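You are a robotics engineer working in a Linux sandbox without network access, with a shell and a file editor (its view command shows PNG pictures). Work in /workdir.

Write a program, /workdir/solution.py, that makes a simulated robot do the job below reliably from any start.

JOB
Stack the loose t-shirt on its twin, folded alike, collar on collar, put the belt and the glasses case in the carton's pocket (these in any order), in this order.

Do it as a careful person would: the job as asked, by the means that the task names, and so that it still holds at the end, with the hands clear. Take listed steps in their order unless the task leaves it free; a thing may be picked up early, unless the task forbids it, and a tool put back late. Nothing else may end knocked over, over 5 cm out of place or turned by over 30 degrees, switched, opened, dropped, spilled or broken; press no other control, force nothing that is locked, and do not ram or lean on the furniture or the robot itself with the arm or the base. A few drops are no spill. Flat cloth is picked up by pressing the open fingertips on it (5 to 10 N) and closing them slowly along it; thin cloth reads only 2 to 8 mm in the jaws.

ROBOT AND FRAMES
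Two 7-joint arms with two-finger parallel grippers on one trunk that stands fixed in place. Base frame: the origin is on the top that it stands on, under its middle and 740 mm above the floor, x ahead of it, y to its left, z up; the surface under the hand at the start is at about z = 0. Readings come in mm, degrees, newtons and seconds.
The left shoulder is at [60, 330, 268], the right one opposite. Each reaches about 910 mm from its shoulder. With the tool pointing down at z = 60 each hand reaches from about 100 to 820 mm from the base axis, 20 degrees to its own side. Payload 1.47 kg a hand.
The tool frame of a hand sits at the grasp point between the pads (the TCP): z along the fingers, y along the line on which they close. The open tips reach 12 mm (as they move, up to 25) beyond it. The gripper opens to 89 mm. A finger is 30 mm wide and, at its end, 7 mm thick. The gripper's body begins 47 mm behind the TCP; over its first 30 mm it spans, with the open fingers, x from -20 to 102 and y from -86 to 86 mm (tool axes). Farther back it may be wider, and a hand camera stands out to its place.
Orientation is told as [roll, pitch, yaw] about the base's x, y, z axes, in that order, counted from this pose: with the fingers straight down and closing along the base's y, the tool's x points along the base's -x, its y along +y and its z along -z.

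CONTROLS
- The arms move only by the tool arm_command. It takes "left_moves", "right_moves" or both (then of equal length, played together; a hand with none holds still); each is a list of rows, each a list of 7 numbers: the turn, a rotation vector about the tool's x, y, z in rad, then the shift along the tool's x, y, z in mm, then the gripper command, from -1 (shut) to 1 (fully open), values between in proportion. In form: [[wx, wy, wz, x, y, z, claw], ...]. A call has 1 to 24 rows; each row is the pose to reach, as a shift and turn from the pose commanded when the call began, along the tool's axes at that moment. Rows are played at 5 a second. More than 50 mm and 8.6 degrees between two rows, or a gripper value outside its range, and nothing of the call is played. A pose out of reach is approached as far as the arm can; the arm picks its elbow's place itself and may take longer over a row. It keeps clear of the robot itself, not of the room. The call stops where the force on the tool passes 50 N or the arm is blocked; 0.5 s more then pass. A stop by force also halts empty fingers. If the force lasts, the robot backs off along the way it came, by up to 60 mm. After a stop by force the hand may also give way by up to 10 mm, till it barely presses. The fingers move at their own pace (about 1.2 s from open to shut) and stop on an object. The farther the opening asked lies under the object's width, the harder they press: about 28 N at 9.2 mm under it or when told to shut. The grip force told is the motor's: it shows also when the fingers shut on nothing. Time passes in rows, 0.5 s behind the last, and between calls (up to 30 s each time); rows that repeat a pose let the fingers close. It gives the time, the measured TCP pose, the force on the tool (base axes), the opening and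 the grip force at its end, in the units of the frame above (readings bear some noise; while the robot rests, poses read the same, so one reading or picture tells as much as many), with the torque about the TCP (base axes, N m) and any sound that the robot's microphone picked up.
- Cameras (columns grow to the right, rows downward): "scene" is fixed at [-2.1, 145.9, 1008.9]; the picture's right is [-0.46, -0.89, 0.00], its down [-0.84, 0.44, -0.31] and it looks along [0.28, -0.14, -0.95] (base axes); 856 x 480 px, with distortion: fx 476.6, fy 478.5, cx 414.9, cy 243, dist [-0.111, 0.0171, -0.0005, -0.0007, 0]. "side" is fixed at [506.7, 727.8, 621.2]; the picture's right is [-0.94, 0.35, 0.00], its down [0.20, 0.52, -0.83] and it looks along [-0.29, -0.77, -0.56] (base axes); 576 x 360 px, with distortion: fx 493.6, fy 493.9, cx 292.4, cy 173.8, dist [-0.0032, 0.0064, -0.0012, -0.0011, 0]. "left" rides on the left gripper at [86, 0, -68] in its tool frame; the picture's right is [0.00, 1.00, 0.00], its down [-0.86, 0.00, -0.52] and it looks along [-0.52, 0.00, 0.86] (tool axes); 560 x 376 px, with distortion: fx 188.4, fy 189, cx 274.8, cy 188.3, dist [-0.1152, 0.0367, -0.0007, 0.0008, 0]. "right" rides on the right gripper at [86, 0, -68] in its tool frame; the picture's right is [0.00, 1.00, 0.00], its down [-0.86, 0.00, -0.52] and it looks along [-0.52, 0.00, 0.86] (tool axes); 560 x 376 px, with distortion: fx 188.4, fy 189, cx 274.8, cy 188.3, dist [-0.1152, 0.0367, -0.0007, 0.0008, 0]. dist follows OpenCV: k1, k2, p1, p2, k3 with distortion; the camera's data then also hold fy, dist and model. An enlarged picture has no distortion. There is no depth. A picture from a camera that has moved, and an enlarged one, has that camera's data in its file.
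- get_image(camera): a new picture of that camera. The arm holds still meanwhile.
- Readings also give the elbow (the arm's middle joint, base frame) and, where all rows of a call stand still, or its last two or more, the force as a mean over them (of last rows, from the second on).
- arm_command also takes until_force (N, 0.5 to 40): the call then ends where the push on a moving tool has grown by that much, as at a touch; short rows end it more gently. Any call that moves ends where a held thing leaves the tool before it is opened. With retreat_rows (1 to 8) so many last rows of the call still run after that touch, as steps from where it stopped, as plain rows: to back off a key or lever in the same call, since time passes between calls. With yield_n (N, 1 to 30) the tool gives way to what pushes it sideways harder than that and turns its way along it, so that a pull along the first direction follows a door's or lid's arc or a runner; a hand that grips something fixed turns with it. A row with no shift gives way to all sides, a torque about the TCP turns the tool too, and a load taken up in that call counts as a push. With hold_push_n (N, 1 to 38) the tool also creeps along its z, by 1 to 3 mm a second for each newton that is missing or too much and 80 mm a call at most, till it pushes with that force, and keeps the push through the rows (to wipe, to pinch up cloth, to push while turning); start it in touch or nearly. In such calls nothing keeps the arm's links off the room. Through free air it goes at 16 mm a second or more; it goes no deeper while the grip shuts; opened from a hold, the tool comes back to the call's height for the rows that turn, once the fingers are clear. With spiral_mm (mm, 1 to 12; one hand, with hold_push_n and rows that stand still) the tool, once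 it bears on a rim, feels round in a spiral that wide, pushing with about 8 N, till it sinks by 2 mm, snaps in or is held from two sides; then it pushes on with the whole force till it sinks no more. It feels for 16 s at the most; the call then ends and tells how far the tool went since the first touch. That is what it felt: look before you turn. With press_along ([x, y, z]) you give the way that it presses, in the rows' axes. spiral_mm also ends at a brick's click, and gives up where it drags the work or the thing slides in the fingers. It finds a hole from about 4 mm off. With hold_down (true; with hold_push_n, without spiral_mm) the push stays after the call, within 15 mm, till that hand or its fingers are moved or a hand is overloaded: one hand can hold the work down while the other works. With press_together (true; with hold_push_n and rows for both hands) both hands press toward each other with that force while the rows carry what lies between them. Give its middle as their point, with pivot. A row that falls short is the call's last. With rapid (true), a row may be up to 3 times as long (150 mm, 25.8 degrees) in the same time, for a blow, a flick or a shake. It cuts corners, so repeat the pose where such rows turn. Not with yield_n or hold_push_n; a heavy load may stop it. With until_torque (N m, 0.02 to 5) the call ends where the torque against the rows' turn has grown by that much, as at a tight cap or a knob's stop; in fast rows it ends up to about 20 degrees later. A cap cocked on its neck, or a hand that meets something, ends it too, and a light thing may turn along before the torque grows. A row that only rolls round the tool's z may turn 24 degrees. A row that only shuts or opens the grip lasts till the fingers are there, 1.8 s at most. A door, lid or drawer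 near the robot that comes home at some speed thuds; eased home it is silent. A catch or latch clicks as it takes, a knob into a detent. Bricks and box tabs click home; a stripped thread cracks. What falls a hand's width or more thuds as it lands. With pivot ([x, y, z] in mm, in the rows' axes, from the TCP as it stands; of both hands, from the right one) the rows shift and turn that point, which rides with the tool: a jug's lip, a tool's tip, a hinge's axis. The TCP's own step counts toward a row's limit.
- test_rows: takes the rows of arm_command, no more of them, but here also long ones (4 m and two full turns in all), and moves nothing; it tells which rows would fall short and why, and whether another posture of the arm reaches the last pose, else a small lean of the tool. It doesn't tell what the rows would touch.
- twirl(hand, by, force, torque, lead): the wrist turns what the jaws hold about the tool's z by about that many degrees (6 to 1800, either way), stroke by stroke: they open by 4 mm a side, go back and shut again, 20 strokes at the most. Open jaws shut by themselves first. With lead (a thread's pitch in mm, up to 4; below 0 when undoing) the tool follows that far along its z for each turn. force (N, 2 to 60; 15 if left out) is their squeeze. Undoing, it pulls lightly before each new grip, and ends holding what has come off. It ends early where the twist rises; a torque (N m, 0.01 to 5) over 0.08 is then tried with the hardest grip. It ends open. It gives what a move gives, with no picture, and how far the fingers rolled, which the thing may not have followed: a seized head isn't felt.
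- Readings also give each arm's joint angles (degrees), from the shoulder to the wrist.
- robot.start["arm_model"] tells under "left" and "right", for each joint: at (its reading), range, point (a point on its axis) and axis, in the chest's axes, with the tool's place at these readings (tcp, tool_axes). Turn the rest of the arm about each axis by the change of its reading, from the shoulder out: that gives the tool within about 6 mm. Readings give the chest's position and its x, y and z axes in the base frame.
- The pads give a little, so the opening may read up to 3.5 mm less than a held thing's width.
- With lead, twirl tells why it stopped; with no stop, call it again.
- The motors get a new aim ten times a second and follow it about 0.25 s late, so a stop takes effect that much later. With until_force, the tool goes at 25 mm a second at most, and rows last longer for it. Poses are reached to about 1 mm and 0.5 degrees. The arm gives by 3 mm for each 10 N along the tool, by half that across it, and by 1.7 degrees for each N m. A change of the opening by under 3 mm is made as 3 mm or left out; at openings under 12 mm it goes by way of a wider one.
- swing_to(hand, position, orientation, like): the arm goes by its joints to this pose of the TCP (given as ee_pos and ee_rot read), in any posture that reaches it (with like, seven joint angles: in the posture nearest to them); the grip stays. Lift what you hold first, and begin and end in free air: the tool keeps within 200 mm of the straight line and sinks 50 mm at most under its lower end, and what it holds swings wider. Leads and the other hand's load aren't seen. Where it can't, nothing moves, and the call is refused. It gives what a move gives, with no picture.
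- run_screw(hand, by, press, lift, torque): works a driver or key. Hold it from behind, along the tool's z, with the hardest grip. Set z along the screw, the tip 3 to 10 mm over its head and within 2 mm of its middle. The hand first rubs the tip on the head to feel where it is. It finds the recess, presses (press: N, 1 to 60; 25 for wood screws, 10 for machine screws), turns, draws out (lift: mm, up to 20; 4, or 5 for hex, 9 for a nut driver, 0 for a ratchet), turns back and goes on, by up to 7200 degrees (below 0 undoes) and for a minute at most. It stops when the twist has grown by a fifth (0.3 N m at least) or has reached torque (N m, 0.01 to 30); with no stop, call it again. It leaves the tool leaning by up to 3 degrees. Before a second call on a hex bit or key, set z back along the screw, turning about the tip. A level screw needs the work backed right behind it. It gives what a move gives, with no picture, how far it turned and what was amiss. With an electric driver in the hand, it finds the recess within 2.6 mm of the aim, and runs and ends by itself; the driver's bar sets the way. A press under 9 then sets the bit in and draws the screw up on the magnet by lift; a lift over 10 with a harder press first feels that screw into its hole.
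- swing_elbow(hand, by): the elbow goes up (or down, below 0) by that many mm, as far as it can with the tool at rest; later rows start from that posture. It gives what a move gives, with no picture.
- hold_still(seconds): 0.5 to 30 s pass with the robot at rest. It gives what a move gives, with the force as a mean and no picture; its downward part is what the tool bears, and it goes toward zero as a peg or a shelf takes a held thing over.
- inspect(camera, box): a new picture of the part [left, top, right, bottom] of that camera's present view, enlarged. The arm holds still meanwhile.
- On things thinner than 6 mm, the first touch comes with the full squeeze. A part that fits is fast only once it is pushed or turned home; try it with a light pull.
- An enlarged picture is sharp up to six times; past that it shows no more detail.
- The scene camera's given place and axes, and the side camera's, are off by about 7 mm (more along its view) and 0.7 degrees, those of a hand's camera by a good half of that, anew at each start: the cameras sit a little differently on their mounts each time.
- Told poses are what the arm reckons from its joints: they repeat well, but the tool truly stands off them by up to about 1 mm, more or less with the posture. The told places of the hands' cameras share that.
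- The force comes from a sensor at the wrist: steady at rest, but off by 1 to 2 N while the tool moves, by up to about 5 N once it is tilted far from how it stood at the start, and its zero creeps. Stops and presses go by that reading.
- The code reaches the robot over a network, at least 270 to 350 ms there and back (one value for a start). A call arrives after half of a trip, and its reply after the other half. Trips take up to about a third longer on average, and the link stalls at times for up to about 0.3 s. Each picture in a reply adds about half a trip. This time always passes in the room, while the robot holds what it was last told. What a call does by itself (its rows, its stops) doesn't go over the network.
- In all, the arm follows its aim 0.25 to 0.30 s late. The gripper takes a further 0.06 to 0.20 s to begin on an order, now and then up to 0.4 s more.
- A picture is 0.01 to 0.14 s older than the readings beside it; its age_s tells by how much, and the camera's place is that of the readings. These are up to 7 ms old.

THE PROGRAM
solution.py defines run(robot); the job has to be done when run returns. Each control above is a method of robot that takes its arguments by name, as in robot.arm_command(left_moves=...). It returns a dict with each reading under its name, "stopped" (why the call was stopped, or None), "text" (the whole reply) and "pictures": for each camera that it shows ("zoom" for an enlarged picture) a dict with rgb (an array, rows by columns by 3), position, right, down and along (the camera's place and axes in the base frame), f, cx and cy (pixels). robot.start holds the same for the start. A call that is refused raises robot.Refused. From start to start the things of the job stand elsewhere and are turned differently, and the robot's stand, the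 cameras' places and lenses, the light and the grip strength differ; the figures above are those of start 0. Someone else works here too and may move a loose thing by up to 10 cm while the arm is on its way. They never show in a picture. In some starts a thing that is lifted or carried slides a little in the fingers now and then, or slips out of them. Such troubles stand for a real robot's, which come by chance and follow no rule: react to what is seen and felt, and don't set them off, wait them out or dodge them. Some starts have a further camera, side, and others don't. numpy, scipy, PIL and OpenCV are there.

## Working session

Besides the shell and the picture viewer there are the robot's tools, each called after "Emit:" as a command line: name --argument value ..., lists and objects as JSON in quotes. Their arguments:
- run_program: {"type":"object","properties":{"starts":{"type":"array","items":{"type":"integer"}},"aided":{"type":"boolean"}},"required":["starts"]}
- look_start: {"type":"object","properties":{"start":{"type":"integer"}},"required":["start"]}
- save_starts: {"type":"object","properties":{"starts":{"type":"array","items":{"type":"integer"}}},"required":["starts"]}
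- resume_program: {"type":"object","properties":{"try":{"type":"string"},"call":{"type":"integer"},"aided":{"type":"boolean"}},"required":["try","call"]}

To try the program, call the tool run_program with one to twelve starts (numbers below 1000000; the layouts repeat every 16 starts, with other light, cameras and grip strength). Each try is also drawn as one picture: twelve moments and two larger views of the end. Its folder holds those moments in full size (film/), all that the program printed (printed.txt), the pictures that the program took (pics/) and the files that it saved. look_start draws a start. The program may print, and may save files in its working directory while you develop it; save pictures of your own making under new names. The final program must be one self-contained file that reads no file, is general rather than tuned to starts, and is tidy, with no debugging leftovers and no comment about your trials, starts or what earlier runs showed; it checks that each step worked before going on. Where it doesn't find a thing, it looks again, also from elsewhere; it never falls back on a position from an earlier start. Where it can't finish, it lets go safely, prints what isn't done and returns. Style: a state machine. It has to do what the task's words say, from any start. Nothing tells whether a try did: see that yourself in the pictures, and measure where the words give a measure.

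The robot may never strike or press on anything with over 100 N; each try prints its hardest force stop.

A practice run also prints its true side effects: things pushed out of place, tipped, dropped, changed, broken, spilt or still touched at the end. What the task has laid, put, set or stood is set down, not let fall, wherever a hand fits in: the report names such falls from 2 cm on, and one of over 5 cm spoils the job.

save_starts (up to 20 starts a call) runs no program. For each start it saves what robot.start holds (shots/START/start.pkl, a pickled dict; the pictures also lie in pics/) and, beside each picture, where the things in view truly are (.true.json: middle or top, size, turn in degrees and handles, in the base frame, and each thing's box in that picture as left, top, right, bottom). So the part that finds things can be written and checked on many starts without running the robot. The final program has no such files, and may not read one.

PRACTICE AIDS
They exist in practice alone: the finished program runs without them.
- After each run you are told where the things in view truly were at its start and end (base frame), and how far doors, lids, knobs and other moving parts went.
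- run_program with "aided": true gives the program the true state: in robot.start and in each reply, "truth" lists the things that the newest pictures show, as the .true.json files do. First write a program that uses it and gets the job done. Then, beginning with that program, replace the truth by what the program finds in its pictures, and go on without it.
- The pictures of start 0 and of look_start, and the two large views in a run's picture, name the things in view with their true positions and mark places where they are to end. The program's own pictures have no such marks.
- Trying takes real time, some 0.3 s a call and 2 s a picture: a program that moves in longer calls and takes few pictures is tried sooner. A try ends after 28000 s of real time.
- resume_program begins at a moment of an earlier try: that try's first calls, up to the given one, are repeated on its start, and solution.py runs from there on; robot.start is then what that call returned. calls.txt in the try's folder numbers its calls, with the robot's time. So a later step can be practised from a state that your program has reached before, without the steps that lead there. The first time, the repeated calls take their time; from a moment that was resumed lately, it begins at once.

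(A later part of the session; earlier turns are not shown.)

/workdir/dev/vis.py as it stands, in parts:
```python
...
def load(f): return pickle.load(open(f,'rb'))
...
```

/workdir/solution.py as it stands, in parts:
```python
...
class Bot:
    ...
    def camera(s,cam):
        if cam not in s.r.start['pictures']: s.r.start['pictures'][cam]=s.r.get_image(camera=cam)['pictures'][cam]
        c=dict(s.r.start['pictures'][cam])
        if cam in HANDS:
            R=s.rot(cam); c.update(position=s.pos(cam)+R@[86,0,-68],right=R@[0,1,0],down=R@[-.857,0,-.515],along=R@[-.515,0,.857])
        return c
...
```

View /workdir/v/a.png

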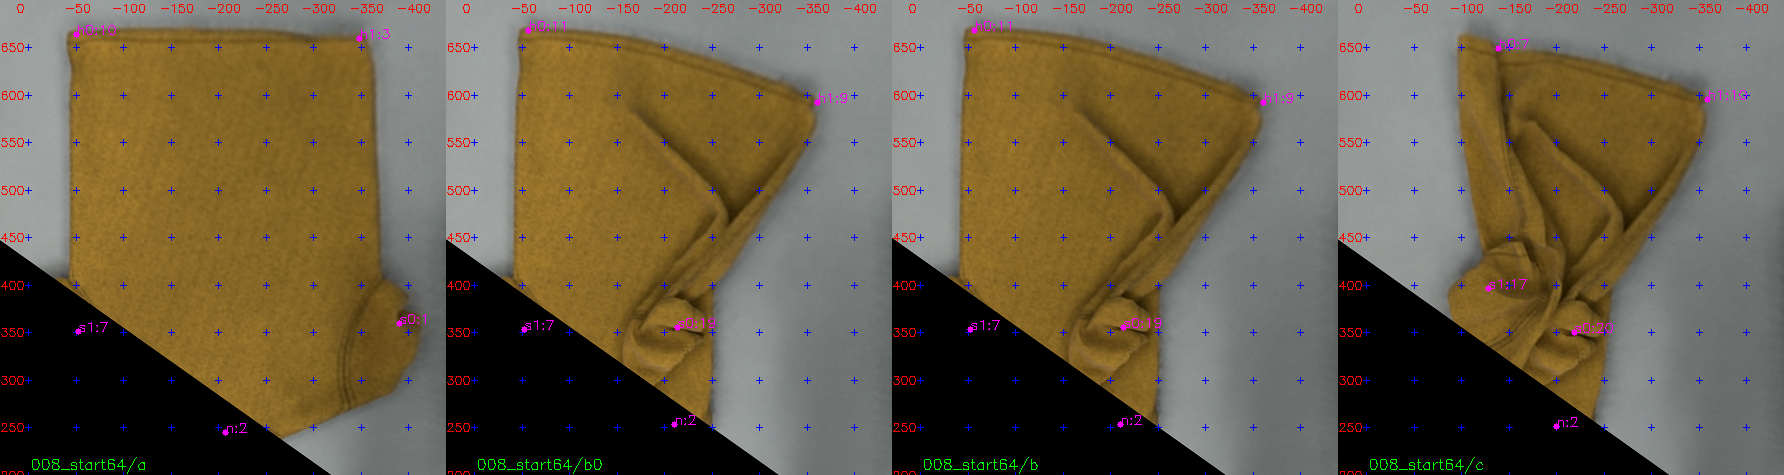

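```bash
cd /workdir; cat > dev/core.py <<'EOF'
import numpy as np
import cv2
from scipy.spatial.transform import Rotation

HANDS = ("left", "right")
SIDE = {"left": 1, "right": -1}
DOWN = np.diag([-1.0, 1.0, -1.0])
TIP = 25.0
CAMERA_AT = np.array([86.0, 0.0, -68.0])
CAMERA_AXES = np.array([[0, 1, 0], [-0.857, 0, -0.515], [-0.515, 0, 0.857]])


class Trouble(Exception):
    """A step did not go as planned."""


def heading(deg):
    return np.array([np.cos(np.radians(deg)), np.sin(np.radians(deg))])


def bearing(v):
    return float(np.degrees(np.arctan2(v[1], v[0])))


def wrap(deg, period=360):
    return (deg + period / 2) % period - period / 2


def norm(v):
    return float(np.linalg.norm(v))


def at(xy, z):
    return np.array([xy[0], xy[1], z], float)


def rotation(yaw, lean):
    tilt = Rotation.from_rotvec([lean[1], -lean[0], 0], degrees=True)
    return (tilt * Rotation.from_euler("z", yaw, degrees=True)).as_matrix() @ DOWN


def turn_between(a, b):
    return float(np.degrees(np.arccos(np.clip((np.trace(a.T @ b) - 1) / 2, -1, 1))))


class Arms:
    """Moves the hands. A hand's state is [x, y, z of the shut fingertips, yaw, lean x, lean y, opening]."""

    def __init__(self, robot):
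        self.robot = robot
        self.reply = robot.start
        self.shoulder = {h: np.array([60.0, 330.0 * SIDE[h], 268.0]) for h in HANDS}
        self.aim, self.state = {}, {}
        for h in HANDS:
            opening = self.opening(h)
            self.state[h] = np.array([0, 0, 0, 0, 0, 0, opening if opening > 15 else 0.0])
            self.resync(h)

    def opening(self, h):
        return self.reply[h + "_opening"]

    def force(self, h):
        return np.array(self.reply[h + "_contact_force"], float)

    def measured(self, h):
        turn = Rotation.from_euler("xyz", self.reply[h + "_ee_rot"], degrees=True)
        return np.array(self.reply[h + "_ee_pos"], float), turn.as_matrix() @ DOWN

    def tip(self, h):
        return self.state[h][:3].copy()

    def azimuth(self, h, xy):
        return bearing(np.asarray(xy)[:2] - self.shoulder[h][:2])

    def unwound(self, h, xy, yaw):
        """The yaw counted so that the wrist gets there without passing its end stop."""
        back = self.azimuth(h, xy) + 180 * SIDE[h]
        return back + wrap(yaw - back)

    def reach_lean(self, h, tip):
        """The least lean, outward or inward, that keeps the wrist in easy reach."""
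        out = norm(tip[:2] - self.shoulder[h][:2])
        t = np.radians(np.arange(-40, 60.1, 0.5))
        flat = out - 272 * np.sin(t) - 76 * np.cos(t)
        span = np.hypot(flat, tip[2] + 272 * np.cos(t) - 76 * np.sin(t) - self.shoulder[h][2])
        miss = np.maximum(span - 628, 0) + np.maximum(165 - flat, 0)
        return np.degrees(t[np.argmin(miss + np.abs(t))]) * heading(self.azimuth(h, tip))

    def pose(self, h, state):
        turn = rotation(state[3], state[4:6] + self.reach_lean(h, state[:3]))
        return state[:3] - TIP * turn[:, 2], turn

    def resync(self, h):
        place, turn = self.aim[h] = self.measured(h)
        tip, z = place + TIP * turn[:, 2], turn[:, 2]
        lean = np.degrees(np.arccos(np.clip(-z[2], -1, 1))) * heading(bearing(z))
        upright = rotation(0, lean).T @ turn
        yaw = self.unwound(h, tip, -bearing(upright[:, 0]))
        self.state[h][:6] = [*tip, yaw, *(lean - self.reach_lean(h, tip))]

    def goal(self, h, last, tip=None, yaw=None, lean=None, opening=None):
        state = last.copy()
        if tip is not None:
            state[:3] = tip
        if yaw is not None:
            state[3] = self.unwound(h, state[:2], yaw)
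        if lean is not None:
            state[4:6] = lean
        if opening is not None:
            state[6] = opening
        return state

    def plan(self, paths, step):
        """Rows of states for each hand, through the way points (dicts for goal)."""
        now = {h: self.state[h] for h in paths}
        rows = {h: [] for h in paths}
        for points in zip(*paths.values()):
            then = {h: self.goal(h, now[h], **p) for h, p in zip(paths, points)}
            count = max(1, *(int(np.ceil(max(norm((then[h] - now[h])[:3]) / step,
                                             norm((then[h] - now[h])[3:6]) / 8))) for h in paths))
            while True:
                leg = {h: np.linspace(now[h], then[h], count + 1) for h in paths}
                if all(self.smooth(h, leg[h]) for h in paths):
                    break
                count += 1
            for h in paths:
                rows[h] += list(leg[h][1:])
            now = then
        return rows

    def smooth(self, h, states):
        poses = [self.pose(h, s) for s in states]
        return all(norm(b[0] - a[0]) < 48 and turn_between(a[1], b[1]) < 8.2 for a, b in zip(poses, poses[1:]))

    def moves(self, rows):
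        moves = {}
        for h, states in rows.items():
            origin, axes = self.aim[h]
            moves[h + "_moves"] = []
            for state in states:
                place, turn = self.pose(h, state)
                row = [*Rotation.from_matrix(axes.T @ turn).as_rotvec(), *(axes.T @ (place - origin)),
                       np.clip(state[6] / 44.4 - 1, -1, 1)]
                moves[h + "_moves"].append([float(v) for v in row])
        return moves

    def play(self, rows, **options):
        self.reply = self.robot.arm_command(**self.moves(rows), **options)
        for h, states in rows.items():
            self.state[h] = states[-1].copy()
            self.aim[h] = self.pose(h, states[-1])

    def arrived(self, h):
        place, turn = self.measured(h)
        return norm(place - self.aim[h][0]) < 9 and turn_between(turn, self.aim[h][1]) < 4

    def move(self, paths, step=45):
        rows = self.plan(paths, step)
        count = len(next(iter(rows.values())))
        for part in np.array_split(np.arange(count), -(-count // 24)):
            self.play({h: [rows[h][i] for i in part] for h in rows})
            if self.reply["stopped"] or not all(self.arrived(h) for h in rows):
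                for h in rows:
                    self.resync(h)
                raise Trouble("a move ended early: %s" % self.reply["stopped"])

    def go(self, h, tip=None, step=45, **rest):
        self.move({h: [dict(tip=tip, **rest)]}, step)

    def swing(self, h, tip, yaw, lean=(0, 0)):
        """Goes there by the joints, into the plain elbow-up posture."""
        state = self.goal(h, self.state[h], tip, yaw, lean)
        place, turn = self.pose(h, state)
        azimuth = self.azimuth(h, tip)
        like = [-SIDE[h] * azimuth, 0, 0, 100, 0, 80, float(SIDE[h] * (state[3] - azimuth) - 180)]
        angles = Rotation.from_matrix(turn @ DOWN).as_euler("xyz", degrees=True)
        self.reply = self.robot.swing_to(hand=h, position=place.tolist(), orientation=angles.tolist(), like=like)
        self.state[h], self.aim[h] = state, (place, turn)
        if not self.arrived(h):
            self.resync(h)
            raise Trouble("a swing ended early")

    def pinch(self, grips, opening=30, push=7, top=3, clear=70):
        """grips: hand -> (place, yaw, direction of the finger that is to stay still or None)."""
        start = {}
        for h, (xy, yaw, still) in grips.items():
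            lean = self.reach_lean(h, at(xy, top))
            start[h] = at(xy + 9 * np.sin(np.radians(lean)), top + 6 + 9 * np.sin(np.radians(norm(lean))))
        self.move({h: [dict(tip=start[h] + [0, 0, clear], yaw=grips[h][1], lean=(0, 0), opening=opening),
                       dict(tip=start[h])] for h in grips})
        rows = {}
        for h, (xy, yaw, still) in grips.items():
            across = heading(yaw + 90)
            shift = 0 * across if still is None else across * np.sign(across @ still) * opening / 2
            parts = [0, 0, 0, 0, 0, 0.17, 0.33, 0.5, 0.67, 0.83, 1, 1, 1]
            rows[h] = [self.goal(h, self.state[h], start[h] + at(shift * p + across * 0.3 * (i % 2), 0),
                                 opening=opening * (1 - p)) for i, p in enumerate(parts)]
        self.play(rows, hold_push_n=push)
        for h in grips:
            place, turn = self.aim[h]
            sunk = (self.measured(h)[0] - place) @ turn[:, 2] + 0.5 * push
            self.aim[h] = (place + sunk * turn[:, 2], turn)
            self.state[h][:3] += sunk * turn[:, 2]

    def let_go(self, hands, opening=26, rise=70):
        self.move({h: [dict(opening=opening), dict(tip=self.tip(h) + [0, 0, 20]),
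                       dict(tip=self.tip(h) + [0, 0, rise])] for h in hands})


def project(camera, points):
    p = np.atleast_2d(points) - camera["position"]
    depth = np.maximum(p @ camera["along"], 1e-3)
    x, y = p @ camera["right"] / depth, p @ camera["down"] / depth
    if "dist" in camera:
        k1, k2, p1, p2, k3 = camera["dist"]
        r = np.minimum(x * x + y * y, 3.0)
        k = 1 + r * (k1 + r * (k2 + r * k3))
        x, y = x * k + 2 * p1 * x * y + p2 * (r + 2 * x * x), y * k + p1 * (r + 2 * y * y) + 2 * p2 * x * y
    return np.stack([camera["f"] * x + camera["cx"], camera.get("fy", camera["f"]) * y + camera["cy"]], -1)
EOF
cat > dev/dbg.py <<'EOF'

import time, pickle, os, sys
def LOG(*a):
    with open('log.txt','a') as f: print(*[np.round(x,1).tolist() if isinstance(x,(np.ndarray,np.floating,float)) else x for x in a],file=f)
def startno(): return int(os.getcwd().split('start')[-1].split('_')[0])
class Spy:
    """logs all calls, saves pictures"""
    def __init__(s,robot):
        s.r=robot; s.start=robot.start; s.Refused=robot.Refused; s.truth={}; s.n=0; s.last=robot.start; s.tag=''
        s.see(robot.start)
        if 'left' not in s.start['pictures'] or 'scene' not in s.start['pictures']:
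            d=pickle.load(open('/workdir/shots/%d/start.pkl'%(startno()%16),'rb'))
            s.start['pictures']=dict(d['pictures']); s.start['arm_model']=d['arm_model']
            if startno()>15: s.start['pictures']['scene']=robot.get_image(camera='scene')['pictures']['scene']; s.n+=1
            if 'left_ee_pos' not in s.start:
                s.start.update({k:v for k,v in robot.hold_still(seconds=.5).items() if k!='pictures'}); s.n+=1
    def see(s,r):
        for t in r.get('truth') or []: s.truth[t['name']]=t
    def __getattr__(s,name):
        def call(**kw):
            t0=time.time(); r=getattr(s.r,name)(**kw); s.n+=1; s.see(r)
            if name in('get_image','inspect'):
                p=dict(next(iter(r['pictures'].values()))); p['truth']=r.get('truth'); p['state']={k:v for k,v in s.last.items() if k not in('pictures','text','truth','arm_model')}; p['cam']=kw['camera']
                f='p%03d%s'%(s.n,s.tag); pickle.dump(p,open(f+'.pkl','wb'))
                LOG(s.n,name,kw['camera'],f,*[[np.array(t[k]).astype(int).tolist() for k in('own_corners','neck','corners','top_z')]+[t['lies_open']] for t in r.get('truth') or [] if 'neck' in t])
            elif name=='test_rows': LOG(s.n,name,r['text'][:300])
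            else:
                s.last=r
                hs=[h for h in HANDS if h+'_moves' in kw or kw.get('hand')==h]
                extra=[l[:170] for l in r['text'].split('\n') if not l.startswith(('left_','right_','chest','time')) and 'joints allow' not in l]
                LOG(s.n,'push' if 'hold_push_n' in kw else name[:5],'t=%.1f w=%.0f'%(r['time_s'],time.time()-t0),*[f"{h[0]}{np.round(r[h+'_ee_pos']).astype(int).tolist()} F{r[h+'_contact_force']} o{r[h+'_opening']} j{np.round(r[h+'_joint angles']).astype(int).tolist()}".replace(', ',',') for h in hs],*extra)
            return r
        return call
def run(robot):
    try: main(Spy(robot))
    except Exception as e:
        import traceback; LOG(traceback.format_exc()); print('EXC',repr(e))
EOF
cat > dev/exp.py <<'EOF'

def unit(v): v=np.array(v,float); return v/np.linalg.norm(v)
class Top:
    def __init__(s,cam,x0,x1,y0,y1,z=3):
        s.o=np.array([x0,y0],float)
        X,Y=np.meshgrid(np.arange(x0,x1),np.arange(y0,y1),indexing='ij')
        u=project(cam,np.stack([X.ravel(),Y.ravel(),np.full(X.size,z)],-1)).astype(np.float32).reshape(*X.shape,2)
        im=cv2.remap(cam['rgb'],u[...,0],u[...,1],cv2.INTER_LINEAR).astype(np.float32)
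        im=cv2.GaussianBlur(im,(0,0),1)
        sat=(im.max(-1)-im.min(-1))/(im.max(-1)+1)
        g=im[(sat<.25)&(im.min(-1)>45)]
        s.im=im/np.median(g,0)
    def yellow(s):
        r,g,b=s.im.transpose(2,0,1)
        return ((g-b)/(g+b+.02)>.33)&(r>g)&(r<2*g)
    def outline(s,near):
        m=cv2.morphologyEx(s.yellow().astype(np.uint8),cv2.MORPH_OPEN,np.ones((3,3)))
        cs=[c[:,0,::-1]+s.o for c in cv2.findContours(m,cv2.RETR_EXTERNAL,cv2.CHAIN_APPROX_NONE)[0] if cv2.contourArea(c)>4000]
        return min(cs,key=lambda c:np.linalg.norm(c.mean(0)-near))
def zoom(A,cam,c,rx,ry,z0=0,z1=0,tag=''):
    k=dict(A.robot.start['pictures'][cam])
    if cam in HANDS:
        p,R=A.measured(cam); ax=CAMERA_AXES@R.T; k.update(position=p+R@CAMERA_AT,right=ax[0],down=ax[1],along=ax[2])
    u=project(k,np.array([[c[0]+a*rx,c[1]+b*ry,z] for a in(-1,1) for b in(-1,1) for z in(z0,z1)],float)); H,W=k['rgb'].shape[:2]
    A.robot.tag=tag
    return A.robot.inspect(camera=cam,box=[int(v) for v in(max(0,u[:,0].min()),max(0,u[:,1].min()),min(W,u[:,0].max()),min(H,u[:,1].max()))])['pictures']['zoom']
def view(A,c,tag,r=280,h='right',height=500,z=3):
    o='left' if h=='right' else 'right'
    R=rotation(180,(15,0)); tip=at(c,height)-R@CAMERA_AT+TIP*R[:,2]
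    A.move({h:[dict(tip=tip,yaw=180,lean=np.array([15,0])-A.reach_lean(h,tip),opening=89)],o:[dict(tip=[380,np.clip(c[1]+SIDE[o]*400,-430,500),250],lean=(0,0))]})
    cam=zoom(A,h,c,r,r,z,z,tag)
    return Top(cam,int(c[0])-300,int(c[0])+300,int(c[1])-300,int(c[1])+290,z).outline(c)
def stretch(A,c,z,u,d,dmax):
    while d<dmax and (A.force('right')-A.force('left'))[:2]@u<1.2:
        d+=8; A.move({h:[dict(tip=at(c+SIDE[h]*d*u,z))] for h in HANDS})
    return d-3
def lay1(A,xend=330):
    T=A.robot.truth
    oc=np.array(T['yellow t-shirt']['own_corners'])[:,:2]
    B,a=oc[2],oc[3]
    ang=np.arctan2(*(a-B)[::-1])-np.arctan2(164,-121)
    M=np.array([[np.cos(ang),-np.sin(ang)],[np.sin(ang),np.cos(ang)]])
    ang=np.degrees(ang)
    pa=a+M@[-12,-8]; pb=B+M@[0,-8]
    A.swing('left',[380,pa[1]+180,230],135+ang)
    A.swing('right',[pb[0]-50,pb[1]-50,200],-90+ang)
    A.pinch({'right':(pb,-90+ang,None)},36,clear=110)
    A.go('right',[pb[0]-20,pb[1]-90,25])
    A.pinch({'left':(pa,135+ang,None)},36,clear=110)
    yc=T["carton's pocket"]['top'][1]-305
    A.move({'left':[dict(tip=at(pa,100)),dict(tip=[520,yc+190,270],yaw=90),dict(tip=[560,yc+208,340])],'right':[dict(tip=[pb[0]-40,pb[1]-100,100]),dict(tip=[520,yc-190,270],yaw=-90),dict(tip=[560,yc-208,340])]})
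    d=stretch(A,np.array([560,yc]),340,np.array([0,1]),208,250)
    A.move({h:[dict(tip=[x,yc+SIDE[h]*d,z]) for x,z in[(660,320),(660,265),(530,145),(420,55),(xend,15)]] for h in HANDS})
    A.let_go(HANDS,30,120)
    return yc
def facing(A,h,p,yaw):
    return A.azimuth(h,p)+180 if norm(A.reach_lean(h,at(p,3)))>5 else yaw
def lay2(A,yc,th,H):
    view(A,[420,yc],'a')
    oc=np.array(A.robot.truth['yellow t-shirt']['own_corners'])[:,:2]
    u=unit(oc[0]-oc[1]); w=np.array([u[1],-u[0]]); a=bearing(w)
    P={'left':oc[0]-u*15-w*10,'right':oc[1]+u*15-w*10}
    A.pinch({h:(P[h],facing(A,h,P[h],a+90*SIDE[h]),None) for h in HANDS},30)
    d=norm(P['left']-P['right'])/2; m=(P['left']+P['right'])/2
    w=heading(th); u=heading(th+90); dy={h:A.state[h][3]+th-a for h in HANDS}
    A.move({h:[dict(tip=at(P[h]-[60,0],130)),dict(tip=at(H-250*w+SIDE[h]*d*u,380),yaw=dy[h]),dict(tip=at(H-380*w+SIDE[h]*d*u,460))] for h in HANDS})
    A.move({h:[dict(tip=at(H+s*w+SIDE[h]*d*u,z)) for s,z in[(-397,440),(-390,385),(-217,205),(-107,95),(-40,25),(-22,10)]] for h in HANDS})
    A.let_go(HANDS)
def measure(A,c,th,tag):
    P=view(A,c,tag)
    w=heading(th); far=P[P@w>(P@w).max()-220]
    a=th+wrap(cv2.minAreaRect(far.astype(np.float32))[2]-th,90)
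    w=heading(a); u=heading(a+90)
    far=P[P@w>(P@w).max()-220]
    hem=(far@w).max()-3; uc=((far@u).max()+(far@u).min())/2
    S=np.stack([P@u-uc,hem-P@w],-1)
    LOG('frame',a,hem,uc,S.min(0),S.max(0),np.ptp(far@u))
    return S,(lambda U,V: u*(U+uc)+w*(hem-V)),a
def arc(A,jobs,zend=9,n=8,step=25,lean=None):
    ts=np.linspace(0,np.pi,n+1)[1:]
    A.move({h:[dict(tip=at(p+(q-p)*(1-np.cos(t))/2,H*np.sin(t)+zend*t/np.pi+5*(1-t/np.pi)),**({} if lean is None else dict(lean=lean[h]*t/np.pi))) for t in ts] for h,(p,q,H) in jobs.items()},step)
def flap(A,S,W,a,sg,F=90,op=30,across=True,push=7):
    u=heading(a+90); w=heading(a)
    k=S[np.argmax(sg*S[:,0]+.6*S[:,1])]; sl=(k[0]-sg*20,k[1]-18); hm=(sg*(157-20),20)
    G={'right':sl,'left':hm}; P={h:W(*G[h]) for h in HANDS}
    yaw={h:facing(A,h,P[h],a+180 if across else a+90*SIDE[h]) for h in HANDS}
    if across and sg>0: yaw['right']=a
    LOG('flap',sl,yaw)
    A.move({h:[dict(tip=at(P[h],200),yaw=yaw[h],lean=(0,0))] for h in HANDS})
    A.pinch({h:(P[h],yaw[h],(-sg*u+(w if h=='right' else -w)*.8)) for h in HANDS},op,push)
    jobs={}
    for h in HANDS:
        p=A.tip(h)[:2]; U=(p-W(0,0))@u
        jobs[h]=(p,p+2*(sg*F-U)*u,.8*abs(U-sg*F))
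    arc(A,jobs,zend=12)
    A.let_go(HANDS)
EOF
cat > dev/e7.py <<'EOF'
def main(robot):
    A=Arms(robot); v=startno()//16
    yc=lay1(A)
    th=float(np.interp(yc,[-200,100],[20,0])); H=np.array([np.interp(yc,[-200,100],[600,630]),yc+88*th/20])
    lay2(A,yc,th,H)
    c=H-200*heading(th)
    S,W,a=measure(A,c,th,'b')
    kw=[dict(op=30,across=True),dict(op=30,across=False),dict(op=22,across=True),dict(op=22,across=False)][v%4]
    flap(A,S,W,a,-1,**kw)
    view(A,c,'c')
    flap(A,S,W,a,1,**kw)
    view(A,c,'d')
EOF
cat dev/core.py dev/dbg.py dev/exp.py dev/e7.py > solution.py; python3 - <<'EOF'
import pickle,runpy,numpy as np
g=runpy.run_path('solution.py')
class R: start=pickle.load(open('shots/0/start.pkl','rb'))
A=g['Arms'](R)
print(A.state)
for yaw,lean in((30,(10,5)),(200,(-20,10))):
    s=np.array([400,0,100,yaw,*lean,0.]); p,T=A.pose('left',s)
    R.start['left_ee_pos']=p; R.start['left_ee_rot']=g['Rotation'].from_matrix(T@g['DOWN']).as_euler('xyz',degrees=True); A.resync('left'); print(A.state['left'].round(1),T[:,2].round(2))
print(A.reach_lean('left',np.array([634,-249,3.])),A.reach_lean('right',np.array([251,-308,3.])))
EOF
```

```text
{'left': array([ 4.25843709e+02,  1.81543557e+02,  2.74200076e+02, -9.99127335e-02,
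        1.00174279e-01,  9.98253658e-02,  8.88000000e+01]), 'right': array([ 3.765e+02, -1.075e+02,  3.150e+02, -1.000e-01,  0.000e+00,
        0.000e+00,  8.880e+01])}
[400.   -0.  100.   30.   10.    5.   88.8] [ 0.17  0.09 -0.98]
[400.    0.  100.  200.  -20.   10.   88.8] [-0.34  0.17 -0.92]
[ 19.00891215 -19.17449501] [-10.4310328   -1.20148022]
```

```bash
cd /workdir && cat dev/core.py
```

```text
import numpy as np
import cv2
from scipy.spatial.transform import Rotation

HANDS = ("left", "right")
SIDE = {"left": 1, "right": -1}
DOWN = np.diag([-1.0, 1.0, -1.0])
TIP = 25.0
CAMERA_AT = np.array([86.0, 0.0, -68.0])
CAMERA_AXES = np.array([[0, 1, 0], [-0.857, 0, -0.515], [-0.515, 0, 0.857]])


class Trouble(Exception):
    """A step did not go as planned."""


def heading(deg):
    return np.array([np.cos(np.radians(deg)), np.sin(np.radians(deg))])


def bearing(v):
    return float(np.degrees(np.arctan2(v[1], v[0])))


def wrap(deg, period=360):
    return (deg + period / 2) % period - period / 2


def norm(v):
    return float(np.linalg.norm(v))


def at(xy, z):
    return np.array([xy[0], xy[1], z], float)


def rotation(yaw, lean):
    tilt = Rotation.from_rotvec([lean[1], -lean[0], 0], degrees=True)
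    return (tilt * Rotation.from_euler("z", yaw, degrees=True)).as_matrix() @ DOWN


def turn_between(a, b):
    return float(np.degrees(np.arccos(np.clip((np.trace(a.T @ b) - 1) / 2, -1, 1))))


class Arms:
    """Moves the hands. A hand's state is [x, y, z of the shut fingertips, yaw, lean x, lean y, opening]."""

    def __init__(self, robot):
        self.robot = robot
        self.reply = robot.start
        self.shoulder = {h: np.array([60.0, 330.0 * SIDE[h], 268.0]) for h in HANDS}
        self.aim, self.state = {}, {}
        for h in HANDS:
            opening = self.opening(h)
            self.state[h] = np.array([0, 0, 0, 0, 0, 0, opening if opening > 15 else 0.0])
            self.resync(h)

    def opening(self, h):
        return self.reply[h + "_opening"]

    def force(self, h):
        return np.array(self.reply[h + "_contact_force"], float)

    def measured(self, h):
        turn = Rotation.from_euler("xyz", self.reply[h + "_ee_rot"], degrees=True)
        return np.array(self.reply[h + "_ee_pos"], float), turn.as_matrix() @ DOWN

    def tip(self, h):
        return self.state[h][:3].copy()

    def azimuth(self, h, xy):
        return bearing(np.asarray(xy)[:2] - self.shoulder[h][:2])

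    def unwound(self, h, xy, yaw):
        """The yaw counted so that the wrist gets there without passing its end stop."""
        back = self.azimuth(h, xy) + 180 * SIDE[h]
        return back + wrap(yaw - back)

    def reach_lean(self, h, tip):
        """The least lean, outward or inward, that keeps the wrist in easy reach."""
        out = norm(tip[:2] - self.shoulder[h][:2])
        t = np.radians(np.arange(-40, 60.1, 0.5))
        flat = out - 272 * np.sin(t) - 76 * np.cos(t)
        span = np.hypot(flat, tip[2] + 272 * np.cos(t) - 76 * np.sin(t) - self.shoulder[h][2])
        miss = np.maximum(span - 628, 0) + np.maximum(165 - flat, 0)
        return np.degrees(t[np.argmin(miss + np.abs(t))]) * heading(self.azimuth(h, tip))

    def pose(self, h, state):
        turn = rotation(state[3], state[4:6] + self.reach_lean(h, state[:3]))
        return state[:3] - TIP * turn[:, 2], turn

    def resync(self, h):
        place, turn = self.aim[h] = self.measured(h)
        tip, z = place + TIP * turn[:, 2], turn[:, 2]
        lean = np.degrees(np.arccos(np.clip(-z[2], -1, 1))) * heading(bearing(z))
        upright = rotation(0, lean).T @ turn
        yaw = self.unwound(h, tip, -bearing(upright[:, 0]))
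        self.state[h][:6] = [*tip, yaw, *(lean - self.reach_lean(h, tip))]

    def goal(self, h, last, tip=None, yaw=None, lean=None, opening=None):
        state = last.copy()
        if tip is not None:
            state[:3] = tip
        if yaw is not None:
            state[3] = self.unwound(h, state[:2], yaw)
        if lean is not None:
            state[4:6] = lean
        if opening is not None:
            state[6] = opening
        return state

    def plan(self, paths, step):
        """Rows of states for each hand, through the way points (dicts for goal)."""
        now = {h: self.state[h] for h in paths}
        rows = {h: [] for h in paths}
        for points in zip(*paths.values()):
            then = {h: self.goal(h, now[h], **p) for h, p in zip(paths, points)}
            count = max(1, *(int(np.ceil(max(norm((then[h] - now[h])[:3]) / step,
                                             norm((then[h] - now[h])[3:6]) / 8))) for h in paths))
            while True:
                leg = {h: np.linspace(now[h], then[h], count + 1) for h in paths}
                if all(self.smooth(h, leg[h]) for h in paths):
                    break
                count += 1
            for h in paths:
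                rows[h] += list(leg[h][1:])
            now = then
        return rows

    def smooth(self, h, states):
        poses = [self.pose(h, s) for s in states]
        return all(norm(b[0] - a[0]) < 48 and turn_between(a[1], b[1]) < 8.2 for a, b in zip(poses, poses[1:]))

    def moves(self, rows):
        moves = {}
        for h, states in rows.items():
            origin, axes = self.aim[h]
            moves[h + "_moves"] = []
            for state in states:
                place, turn = self.pose(h, state)
                row = [*Rotation.from_matrix(axes.T @ turn).as_rotvec(), *(axes.T @ (place - origin)),
                       np.clip(state[6] / 44.4 - 1, -1, 1)]
                moves[h + "_moves"].append([float(v) for v in row])
        return moves

    def play(self, rows, **options):
        self.reply = self.robot.arm_command(**self.moves(rows), **options)
        for h, states in rows.items():
            self.state[h] = states[-1].copy()
            self.aim[h] = self.pose(h, states[-1])

    def arrived(self, h):
        place, turn = self.measured(h)
        return norm(place - self.aim[h][0]) < 9 and turn_between(turn, self.aim[h][1]) < 4

    def move(self, paths, step=45):
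        rows = self.plan(paths, step)
        count = len(next(iter(rows.values())))
        for part in np.array_split(np.arange(count), -(-count // 24)):
            self.play({h: [rows[h][i] for i in part] for h in rows})
            if self.reply["stopped"] or not all(self.arrived(h) for h in rows):
                for h in rows:
                    self.resync(h)
                raise Trouble("a move ended early: %s" % self.reply["stopped"])

    def go(self, h, tip=None, step=45, **rest):
        self.move({h: [dict(tip=tip, **rest)]}, step)

    def swing(self, h, tip, yaw, lean=(0, 0)):
        """Goes there by the joints, into the plain elbow-up posture."""
        state = self.goal(h, self.state[h], tip, yaw, lean)
        place, turn = self.pose(h, state)
        azimuth = self.azimuth(h, tip)
        like = [-SIDE[h] * azimuth, 0, 0, 100, 0, 80, float(SIDE[h] * (state[3] - azimuth) - 180)]
        angles = Rotation.from_matrix(turn @ DOWN).as_euler("xyz", degrees=True)
        self.reply = self.robot.swing_to(hand=h, position=place.tolist(), orientation=angles.tolist(), like=like)
        self.state[h], self.aim[h] = state, (place, turn)
        if not self.arrived(h):
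            self.resync(h)
            raise Trouble("a swing ended early")

    def pinch(self, grips, opening=30, push=7, top=3, clear=70):
        """grips: hand -> (place, yaw, direction of the finger that is to stay still or None)."""
        start = {}
        for h, (xy, yaw, still) in grips.items():
            lean = self.reach_lean(h, at(xy, top))
            start[h] = at(xy + 9 * np.sin(np.radians(lean)), top + 6 + 9 * np.sin(np.radians(norm(lean))))
        self.move({h: [dict(tip=start[h] + [0, 0, clear], yaw=grips[h][1], lean=(0, 0), opening=opening),
                       dict(tip=start[h])] for h in grips})
        rows = {}
        for h, (xy, yaw, still) in grips.items():
            across = heading(yaw + 90)
            shift = 0 * across if still is None else across * np.sign(across @ still) * opening / 2
            parts = [0, 0, 0, 0, 0, 0.17, 0.33, 0.5, 0.67, 0.83, 1, 1, 1]
            rows[h] = [self.goal(h, self.state[h], start[h] + at(shift * p + across * 0.3 * (i % 2), 0),
                                 opening=opening * (1 - p)) for i, p in enumerate(parts)]
        self.play(rows, hold_push_n=push)
        for h in grips:
            place, turn = self.aim[h]
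            sunk = (self.measured(h)[0] - place) @ turn[:, 2] + 0.5 * push
            self.aim[h] = (place + sunk * turn[:, 2], turn)
            self.state[h][:3] += sunk * turn[:, 2]

    def let_go(self, hands, opening=26, rise=70):
        self.move({h: [dict(opening=opening), dict(tip=self.tip(h) + [0, 0, 20]),
                       dict(tip=self.tip(h) + [0, 0, rise])] for h in hands})


def project(camera, points):
    p = np.atleast_2d(points) - camera["position"]
    depth = np.maximum(p @ camera["along"], 1e-3)
    x, y = p @ camera["right"] / depth, p @ camera["down"] / depth
    if "dist" in camera:
        k1, k2, p1, p2, k3 = camera["dist"]
        r = np.minimum(x * x + y * y, 3.0)
        x, y = x * k + 2 * p1 * x * y + p2 * (r + 2 * x * x), y * k + p1 * (r + 2 * y * y) + 2 * p2 * x * y
    return np.stack([camera["f"] * x + camera["cx"], camera.get("fy", camera["f"]) * y + camera["cy"]], -1)
```

```bash
cd /workdir && cat dev/dbg.py dev/exp.py dev/e7.py && ls runs dev v | head -100
```

```text
import time, pickle, os, sys
def LOG(*a):
    with open('log.txt','a') as f: print(*[np.round(x,1).tolist() if isinstance(x,(np.ndarray,np.floating,float)) else x for x in a],file=f)
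def startno(): return int(os.getcwd().split('start')[-1].split('_')[0])
class Spy:
    """logs all calls, saves pictures"""
    def __init__(s,robot):
        s.r=robot; s.start=robot.start; s.Refused=robot.Refused; s.truth={}; s.n=0; s.last=robot.start; s.tag=''
        s.see(robot.start)
        if 'left' not in s.start['pictures'] or 'scene' not in s.start['pictures']:
            d=pickle.load(open('/workdir/shots/%d/start.pkl'%(startno()%16),'rb'))
            s.start['pictures']=dict(d['pictures']); s.start['arm_model']=d['arm_model']
            if startno()>15: s.start['pictures']['scene']=robot.get_image(camera='scene')['pictures']['scene']; s.n+=1
            if 'left_ee_pos' not in s.start:
                s.start.update({k:v for k,v in robot.hold_still(seconds=.5).items() if k!='pictures'}); s.n+=1
    def see(s,r):
        for t in r.get('truth') or []: s.truth[t['name']]=t
    def __getattr__(s,name):
        def call(**kw):
            t0=time.time(); r=getattr(s.r,name)(**kw); s.n+=1; s.see(r)
            if name in('get_image','inspect'):
                p=dict(next(iter(r['pictures'].values()))); p['truth']=r.get('truth'); p['state']={k:v for k,v in s.last.items() if k not in('pictures','text','truth','arm_model')}; p['cam']=kw['camera']
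                f='p%03d%s'%(s.n,s.tag); pickle.dump(p,open(f+'.pkl','wb'))
                LOG(s.n,name,kw['camera'],f,*[[np.array(t[k]).astype(int).tolist() for k in('own_corners','neck','corners','top_z')]+[t['lies_open']] for t in r.get('truth') or [] if 'neck' in t])
            elif name=='test_rows': LOG(s.n,name,r['text'][:300])
            else:
                s.last=r
                hs=[h for h in HANDS if h+'_moves' in kw or kw.get('hand')==h]
                extra=[l[:170] for l in r['text'].split('\n') if not l.startswith(('left_','right_','chest','time')) and 'joints allow' not in l]
                LOG(s.n,'push' if 'hold_push_n' in kw else name[:5],'t=%.1f w=%.0f'%(r['time_s'],time.time()-t0),*[f"{h[0]}{np.round(r[h+'_ee_pos']).astype(int).tolist()} F{r[h+'_contact_force']} o{r[h+'_opening']} j{np.round(r[h+'_joint angles']).astype(int).tolist()}".replace(', ',',') for h in hs],*extra)
            return r
        return call
def run(robot):
    try: main(Spy(robot))
    except Exception as e:
        import traceback; LOG(traceback.format_exc()); print('EXC',repr(e))

def unit(v): v=np.array(v,float); return v/np.linalg.norm(v)
class Top:
    def __init__(s,cam,x0,x1,y0,y1,z=3):
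        s.o=np.array([x0,y0],float)
        X,Y=np.meshgrid(np.arange(x0,x1),np.arange(y0,y1),indexing='ij')
        u=project(cam,np.stack([X.ravel(),Y.ravel(),np.full(X.size,z)],-1)).astype(np.float32).reshape(*X.shape,2)
        im=cv2.remap(cam['rgb'],u[...,0],u[...,1],cv2.INTER_LINEAR).astype(np.float32)
        im=cv2.GaussianBlur(im,(0,0),1)
        sat=(im.max(-1)-im.min(-1))/(im.max(-1)+1)
        g=im[(sat<.25)&(im.min(-1)>45)]
        s.im=im/np.median(g,0)
    def yellow(s):
        r,g,b=s.im.transpose(2,0,1)
        return ((g-b)/(g+b+.02)>.33)&(r>g)&(r<2*g)
    def outline(s,near):
        m=cv2.morphologyEx(s.yellow().astype(np.uint8),cv2.MORPH_OPEN,np.ones((3,3)))
        cs=[c[:,0,::-1]+s.o for c in cv2.findContours(m,cv2.RETR_EXTERNAL,cv2.CHAIN_APPROX_NONE)[0] if cv2.contourArea(c)>4000]
        return min(cs,key=lambda c:np.linalg.norm(c.mean(0)-near))
def zoom(A,cam,c,rx,ry,z0=0,z1=0,tag=''):
    k=dict(A.robot.start['pictures'][cam])
    if cam in HANDS:
        p,R=A.measured(cam); ax=CAMERA_AXES@R.T; k.update(position=p+R@CAMERA_AT,right=ax[0],down=ax[1],along=ax[2])
    u=project(k,np.array([[c[0]+a*rx,c[1]+b*ry,z] for a in(-1,1) for b in(-1,1) for z in(z0,z1)],float)); H,W=k['rgb'].shape[:2]
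    A.robot.tag=tag
    return A.robot.inspect(camera=cam,box=[int(v) for v in(max(0,u[:,0].min()),max(0,u[:,1].min()),min(W,u[:,0].max()),min(H,u[:,1].max()))])['pictures']['zoom']
def view(A,c,tag,r=280,h='right',height=500,z=3):
    o='left' if h=='right' else 'right'
    R=rotation(180,(15,0)); tip=at(c,height)-R@CAMERA_AT+TIP*R[:,2]
    A.move({h:[dict(tip=tip,yaw=180,lean=np.array([15,0])-A.reach_lean(h,tip),opening=89)],o:[dict(tip=[380,np.clip(c[1]+SIDE[o]*400,-430,500),250],lean=(0,0))]})
    cam=zoom(A,h,c,r,r,z,z,tag)
    return Top(cam,int(c[0])-300,int(c[0])+300,int(c[1])-300,int(c[1])+290,z).outline(c)
def stretch(A,c,z,u,d,dmax):
    while d<dmax and (A.force('right')-A.force('left'))[:2]@u<1.2:
        d+=8; A.move({h:[dict(tip=at(c+SIDE[h]*d*u,z))] for h in HANDS})
    return d-3
def lay1(A,xend=330):
    T=A.robot.truth
    oc=np.array(T['yellow t-shirt']['own_corners'])[:,:2]
    B,a=oc[2],oc[3]
    ang=np.arctan2(*(a-B)[::-1])-np.arctan2(164,-121)
    M=np.array([[np.cos(ang),-np.sin(ang)],[np.sin(ang),np.cos(ang)]])
    ang=np.degrees(ang)
    pa=a+M@[-12,-8]; pb=B+M@[0,-8]
    A.swing('left',[380,pa[1]+180,230],135+ang)
    A.swing('right',[pb[0]-50,pb[1]-50,200],-90+ang)
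    A.pinch({'right':(pb,-90+ang,None)},36,clear=110)
    A.go('right',[pb[0]-20,pb[1]-90,25])
    A.pinch({'left':(pa,135+ang,None)},36,clear=110)
    yc=T["carton's pocket"]['top'][1]-305
    A.move({'left':[dict(tip=at(pa,100)),dict(tip=[520,yc+190,270],yaw=90),dict(tip=[560,yc+208,340])],'right':[dict(tip=[pb[0]-40,pb[1]-100,100]),dict(tip=[520,yc-190,270],yaw=-90),dict(tip=[560,yc-208,340])]})
    d=stretch(A,np.array([560,yc]),340,np.array([0,1]),208,250)
    A.move({h:[dict(tip=[x,yc+SIDE[h]*d,z]) for x,z in[(660,320),(660,265),(530,145),(420,55),(xend,15)]] for h in HANDS})
    A.let_go(HANDS,30,120)
    return yc
def facing(A,h,p,yaw):
    return A.azimuth(h,p)+180 if norm(A.reach_lean(h,at(p,3)))>5 else yaw
def lay2(A,yc,th,H):
    view(A,[420,yc],'a')
    oc=np.array(A.robot.truth['yellow t-shirt']['own_corners'])[:,:2]
    u=unit(oc[0]-oc[1]); w=np.array([u[1],-u[0]]); a=bearing(w)
    P={'left':oc[0]-u*15-w*10,'right':oc[1]+u*15-w*10}
    A.pinch({h:(P[h],facing(A,h,P[h],a+90*SIDE[h]),None) for h in HANDS},30)
    d=norm(P['left']-P['right'])/2; m=(P['left']+P['right'])/2
    w=heading(th); u=heading(th+90); dy={h:A.state[h][3]+th-a for h in HANDS}
    A.move({h:[dict(tip=at(P[h]-[60,0],130)),dict(tip=at(H-250*w+SIDE[h]*d*u,380),yaw=dy[h]),dict(tip=at(H-380*w+SIDE[h]*d*u,460))] for h in HANDS})
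    A.move({h:[dict(tip=at(H+s*w+SIDE[h]*d*u,z)) for s,z in[(-397,440),(-390,385),(-217,205),(-107,95),(-40,25),(-22,10)]] for h in HANDS})
    A.let_go(HANDS)
def measure(A,c,th,tag):
    P=view(A,c,tag)
    w=heading(th); far=P[P@w>(P@w).max()-220]
    a=th+wrap(cv2.minAreaRect(far.astype(np.float32))[2]-th,90)
    w=heading(a); u=heading(a+90)
    far=P[P@w>(P@w).max()-220]
    hem=(far@w).max()-3; uc=((far@u).max()+(far@u).min())/2
    S=np.stack([P@u-uc,hem-P@w],-1)
    LOG('frame',a,hem,uc,S.min(0),S.max(0),np.ptp(far@u))
    return S,(lambda U,V: u*(U+uc)+w*(hem-V)),a
def arc(A,jobs,zend=9,n=8,step=25,lean=None):
    ts=np.linspace(0,np.pi,n+1)[1:]
    A.move({h:[dict(tip=at(p+(q-p)*(1-np.cos(t))/2,H*np.sin(t)+zend*t/np.pi+5*(1-t/np.pi)),**({} if lean is None else dict(lean=lean[h]*t/np.pi))) for t in ts] for h,(p,q,H) in jobs.items()},step)
def flap(A,S,W,a,sg,F=90,op=30,across=True,push=7):
    u=heading(a+90); w=heading(a)
    k=S[np.argmax(sg*S[:,0]+.6*S[:,1])]; sl=(k[0]-sg*20,k[1]-18); hm=(sg*(157-20),20)
    G={'right':sl,'left':hm}; P={h:W(*G[h]) for h in HANDS}
    yaw={h:facing(A,h,P[h],a+180 if across else a+90*SIDE[h]) for h in HANDS}
    if across and sg>0: yaw['right']=a
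    LOG('flap',sl,yaw)
    A.move({h:[dict(tip=at(P[h],200),yaw=yaw[h],lean=(0,0))] for h in HANDS})
    A.pinch({h:(P[h],yaw[h],(-sg*u+(w if h=='right' else -w)*.8)) for h in HANDS},op,push)
    jobs={}
    for h in HANDS:
        p=A.tip(h)[:2]; U=(p-W(0,0))@u
        jobs[h]=(p,p+2*(sg*F-U)*u,.8*abs(U-sg*F))
    arc(A,jobs,zend=12)
    A.let_go(HANDS)
def main(robot):
    A=Arms(robot); v=startno()//16
    yc=lay1(A)
    th=float(np.interp(yc,[-200,100],[20,0])); H=np.array([np.interp(yc,[-200,100],[600,630]),yc+88*th/20])
    lay2(A,yc,th,H)
    c=H-200*heading(th)
    S,W,a=measure(A,c,th,'b')
    kw=[dict(op=30,across=True),dict(op=30,across=False),dict(op=22,across=True),dict(op=22,across=False)][v%4]
    flap(A,S,W,a,-1,**kw)
    view(A,c,'c')
    flap(A,S,W,a,1,**kw)
    view(A,c,'d')
dev:
core.py
dbg.py
e1.py
e2.py
e3.py
e4.py
e5.py
e6.py
e7.py
exp.py
lib.py
lib0.py
mos.py
tops.py
vis.py

runs:
002_start0
003_start0
004_start0
004_start2
004_start5
005_start0
005_start16
005_start32
005_start48
006_start0
006_start112
006_start16
006_start32
006_start48
006_start64
006_start80
006_start96
007_start64
008_start64

v:
a.png
b.png
m0.png
m1.png
m2.png
m3.png
```

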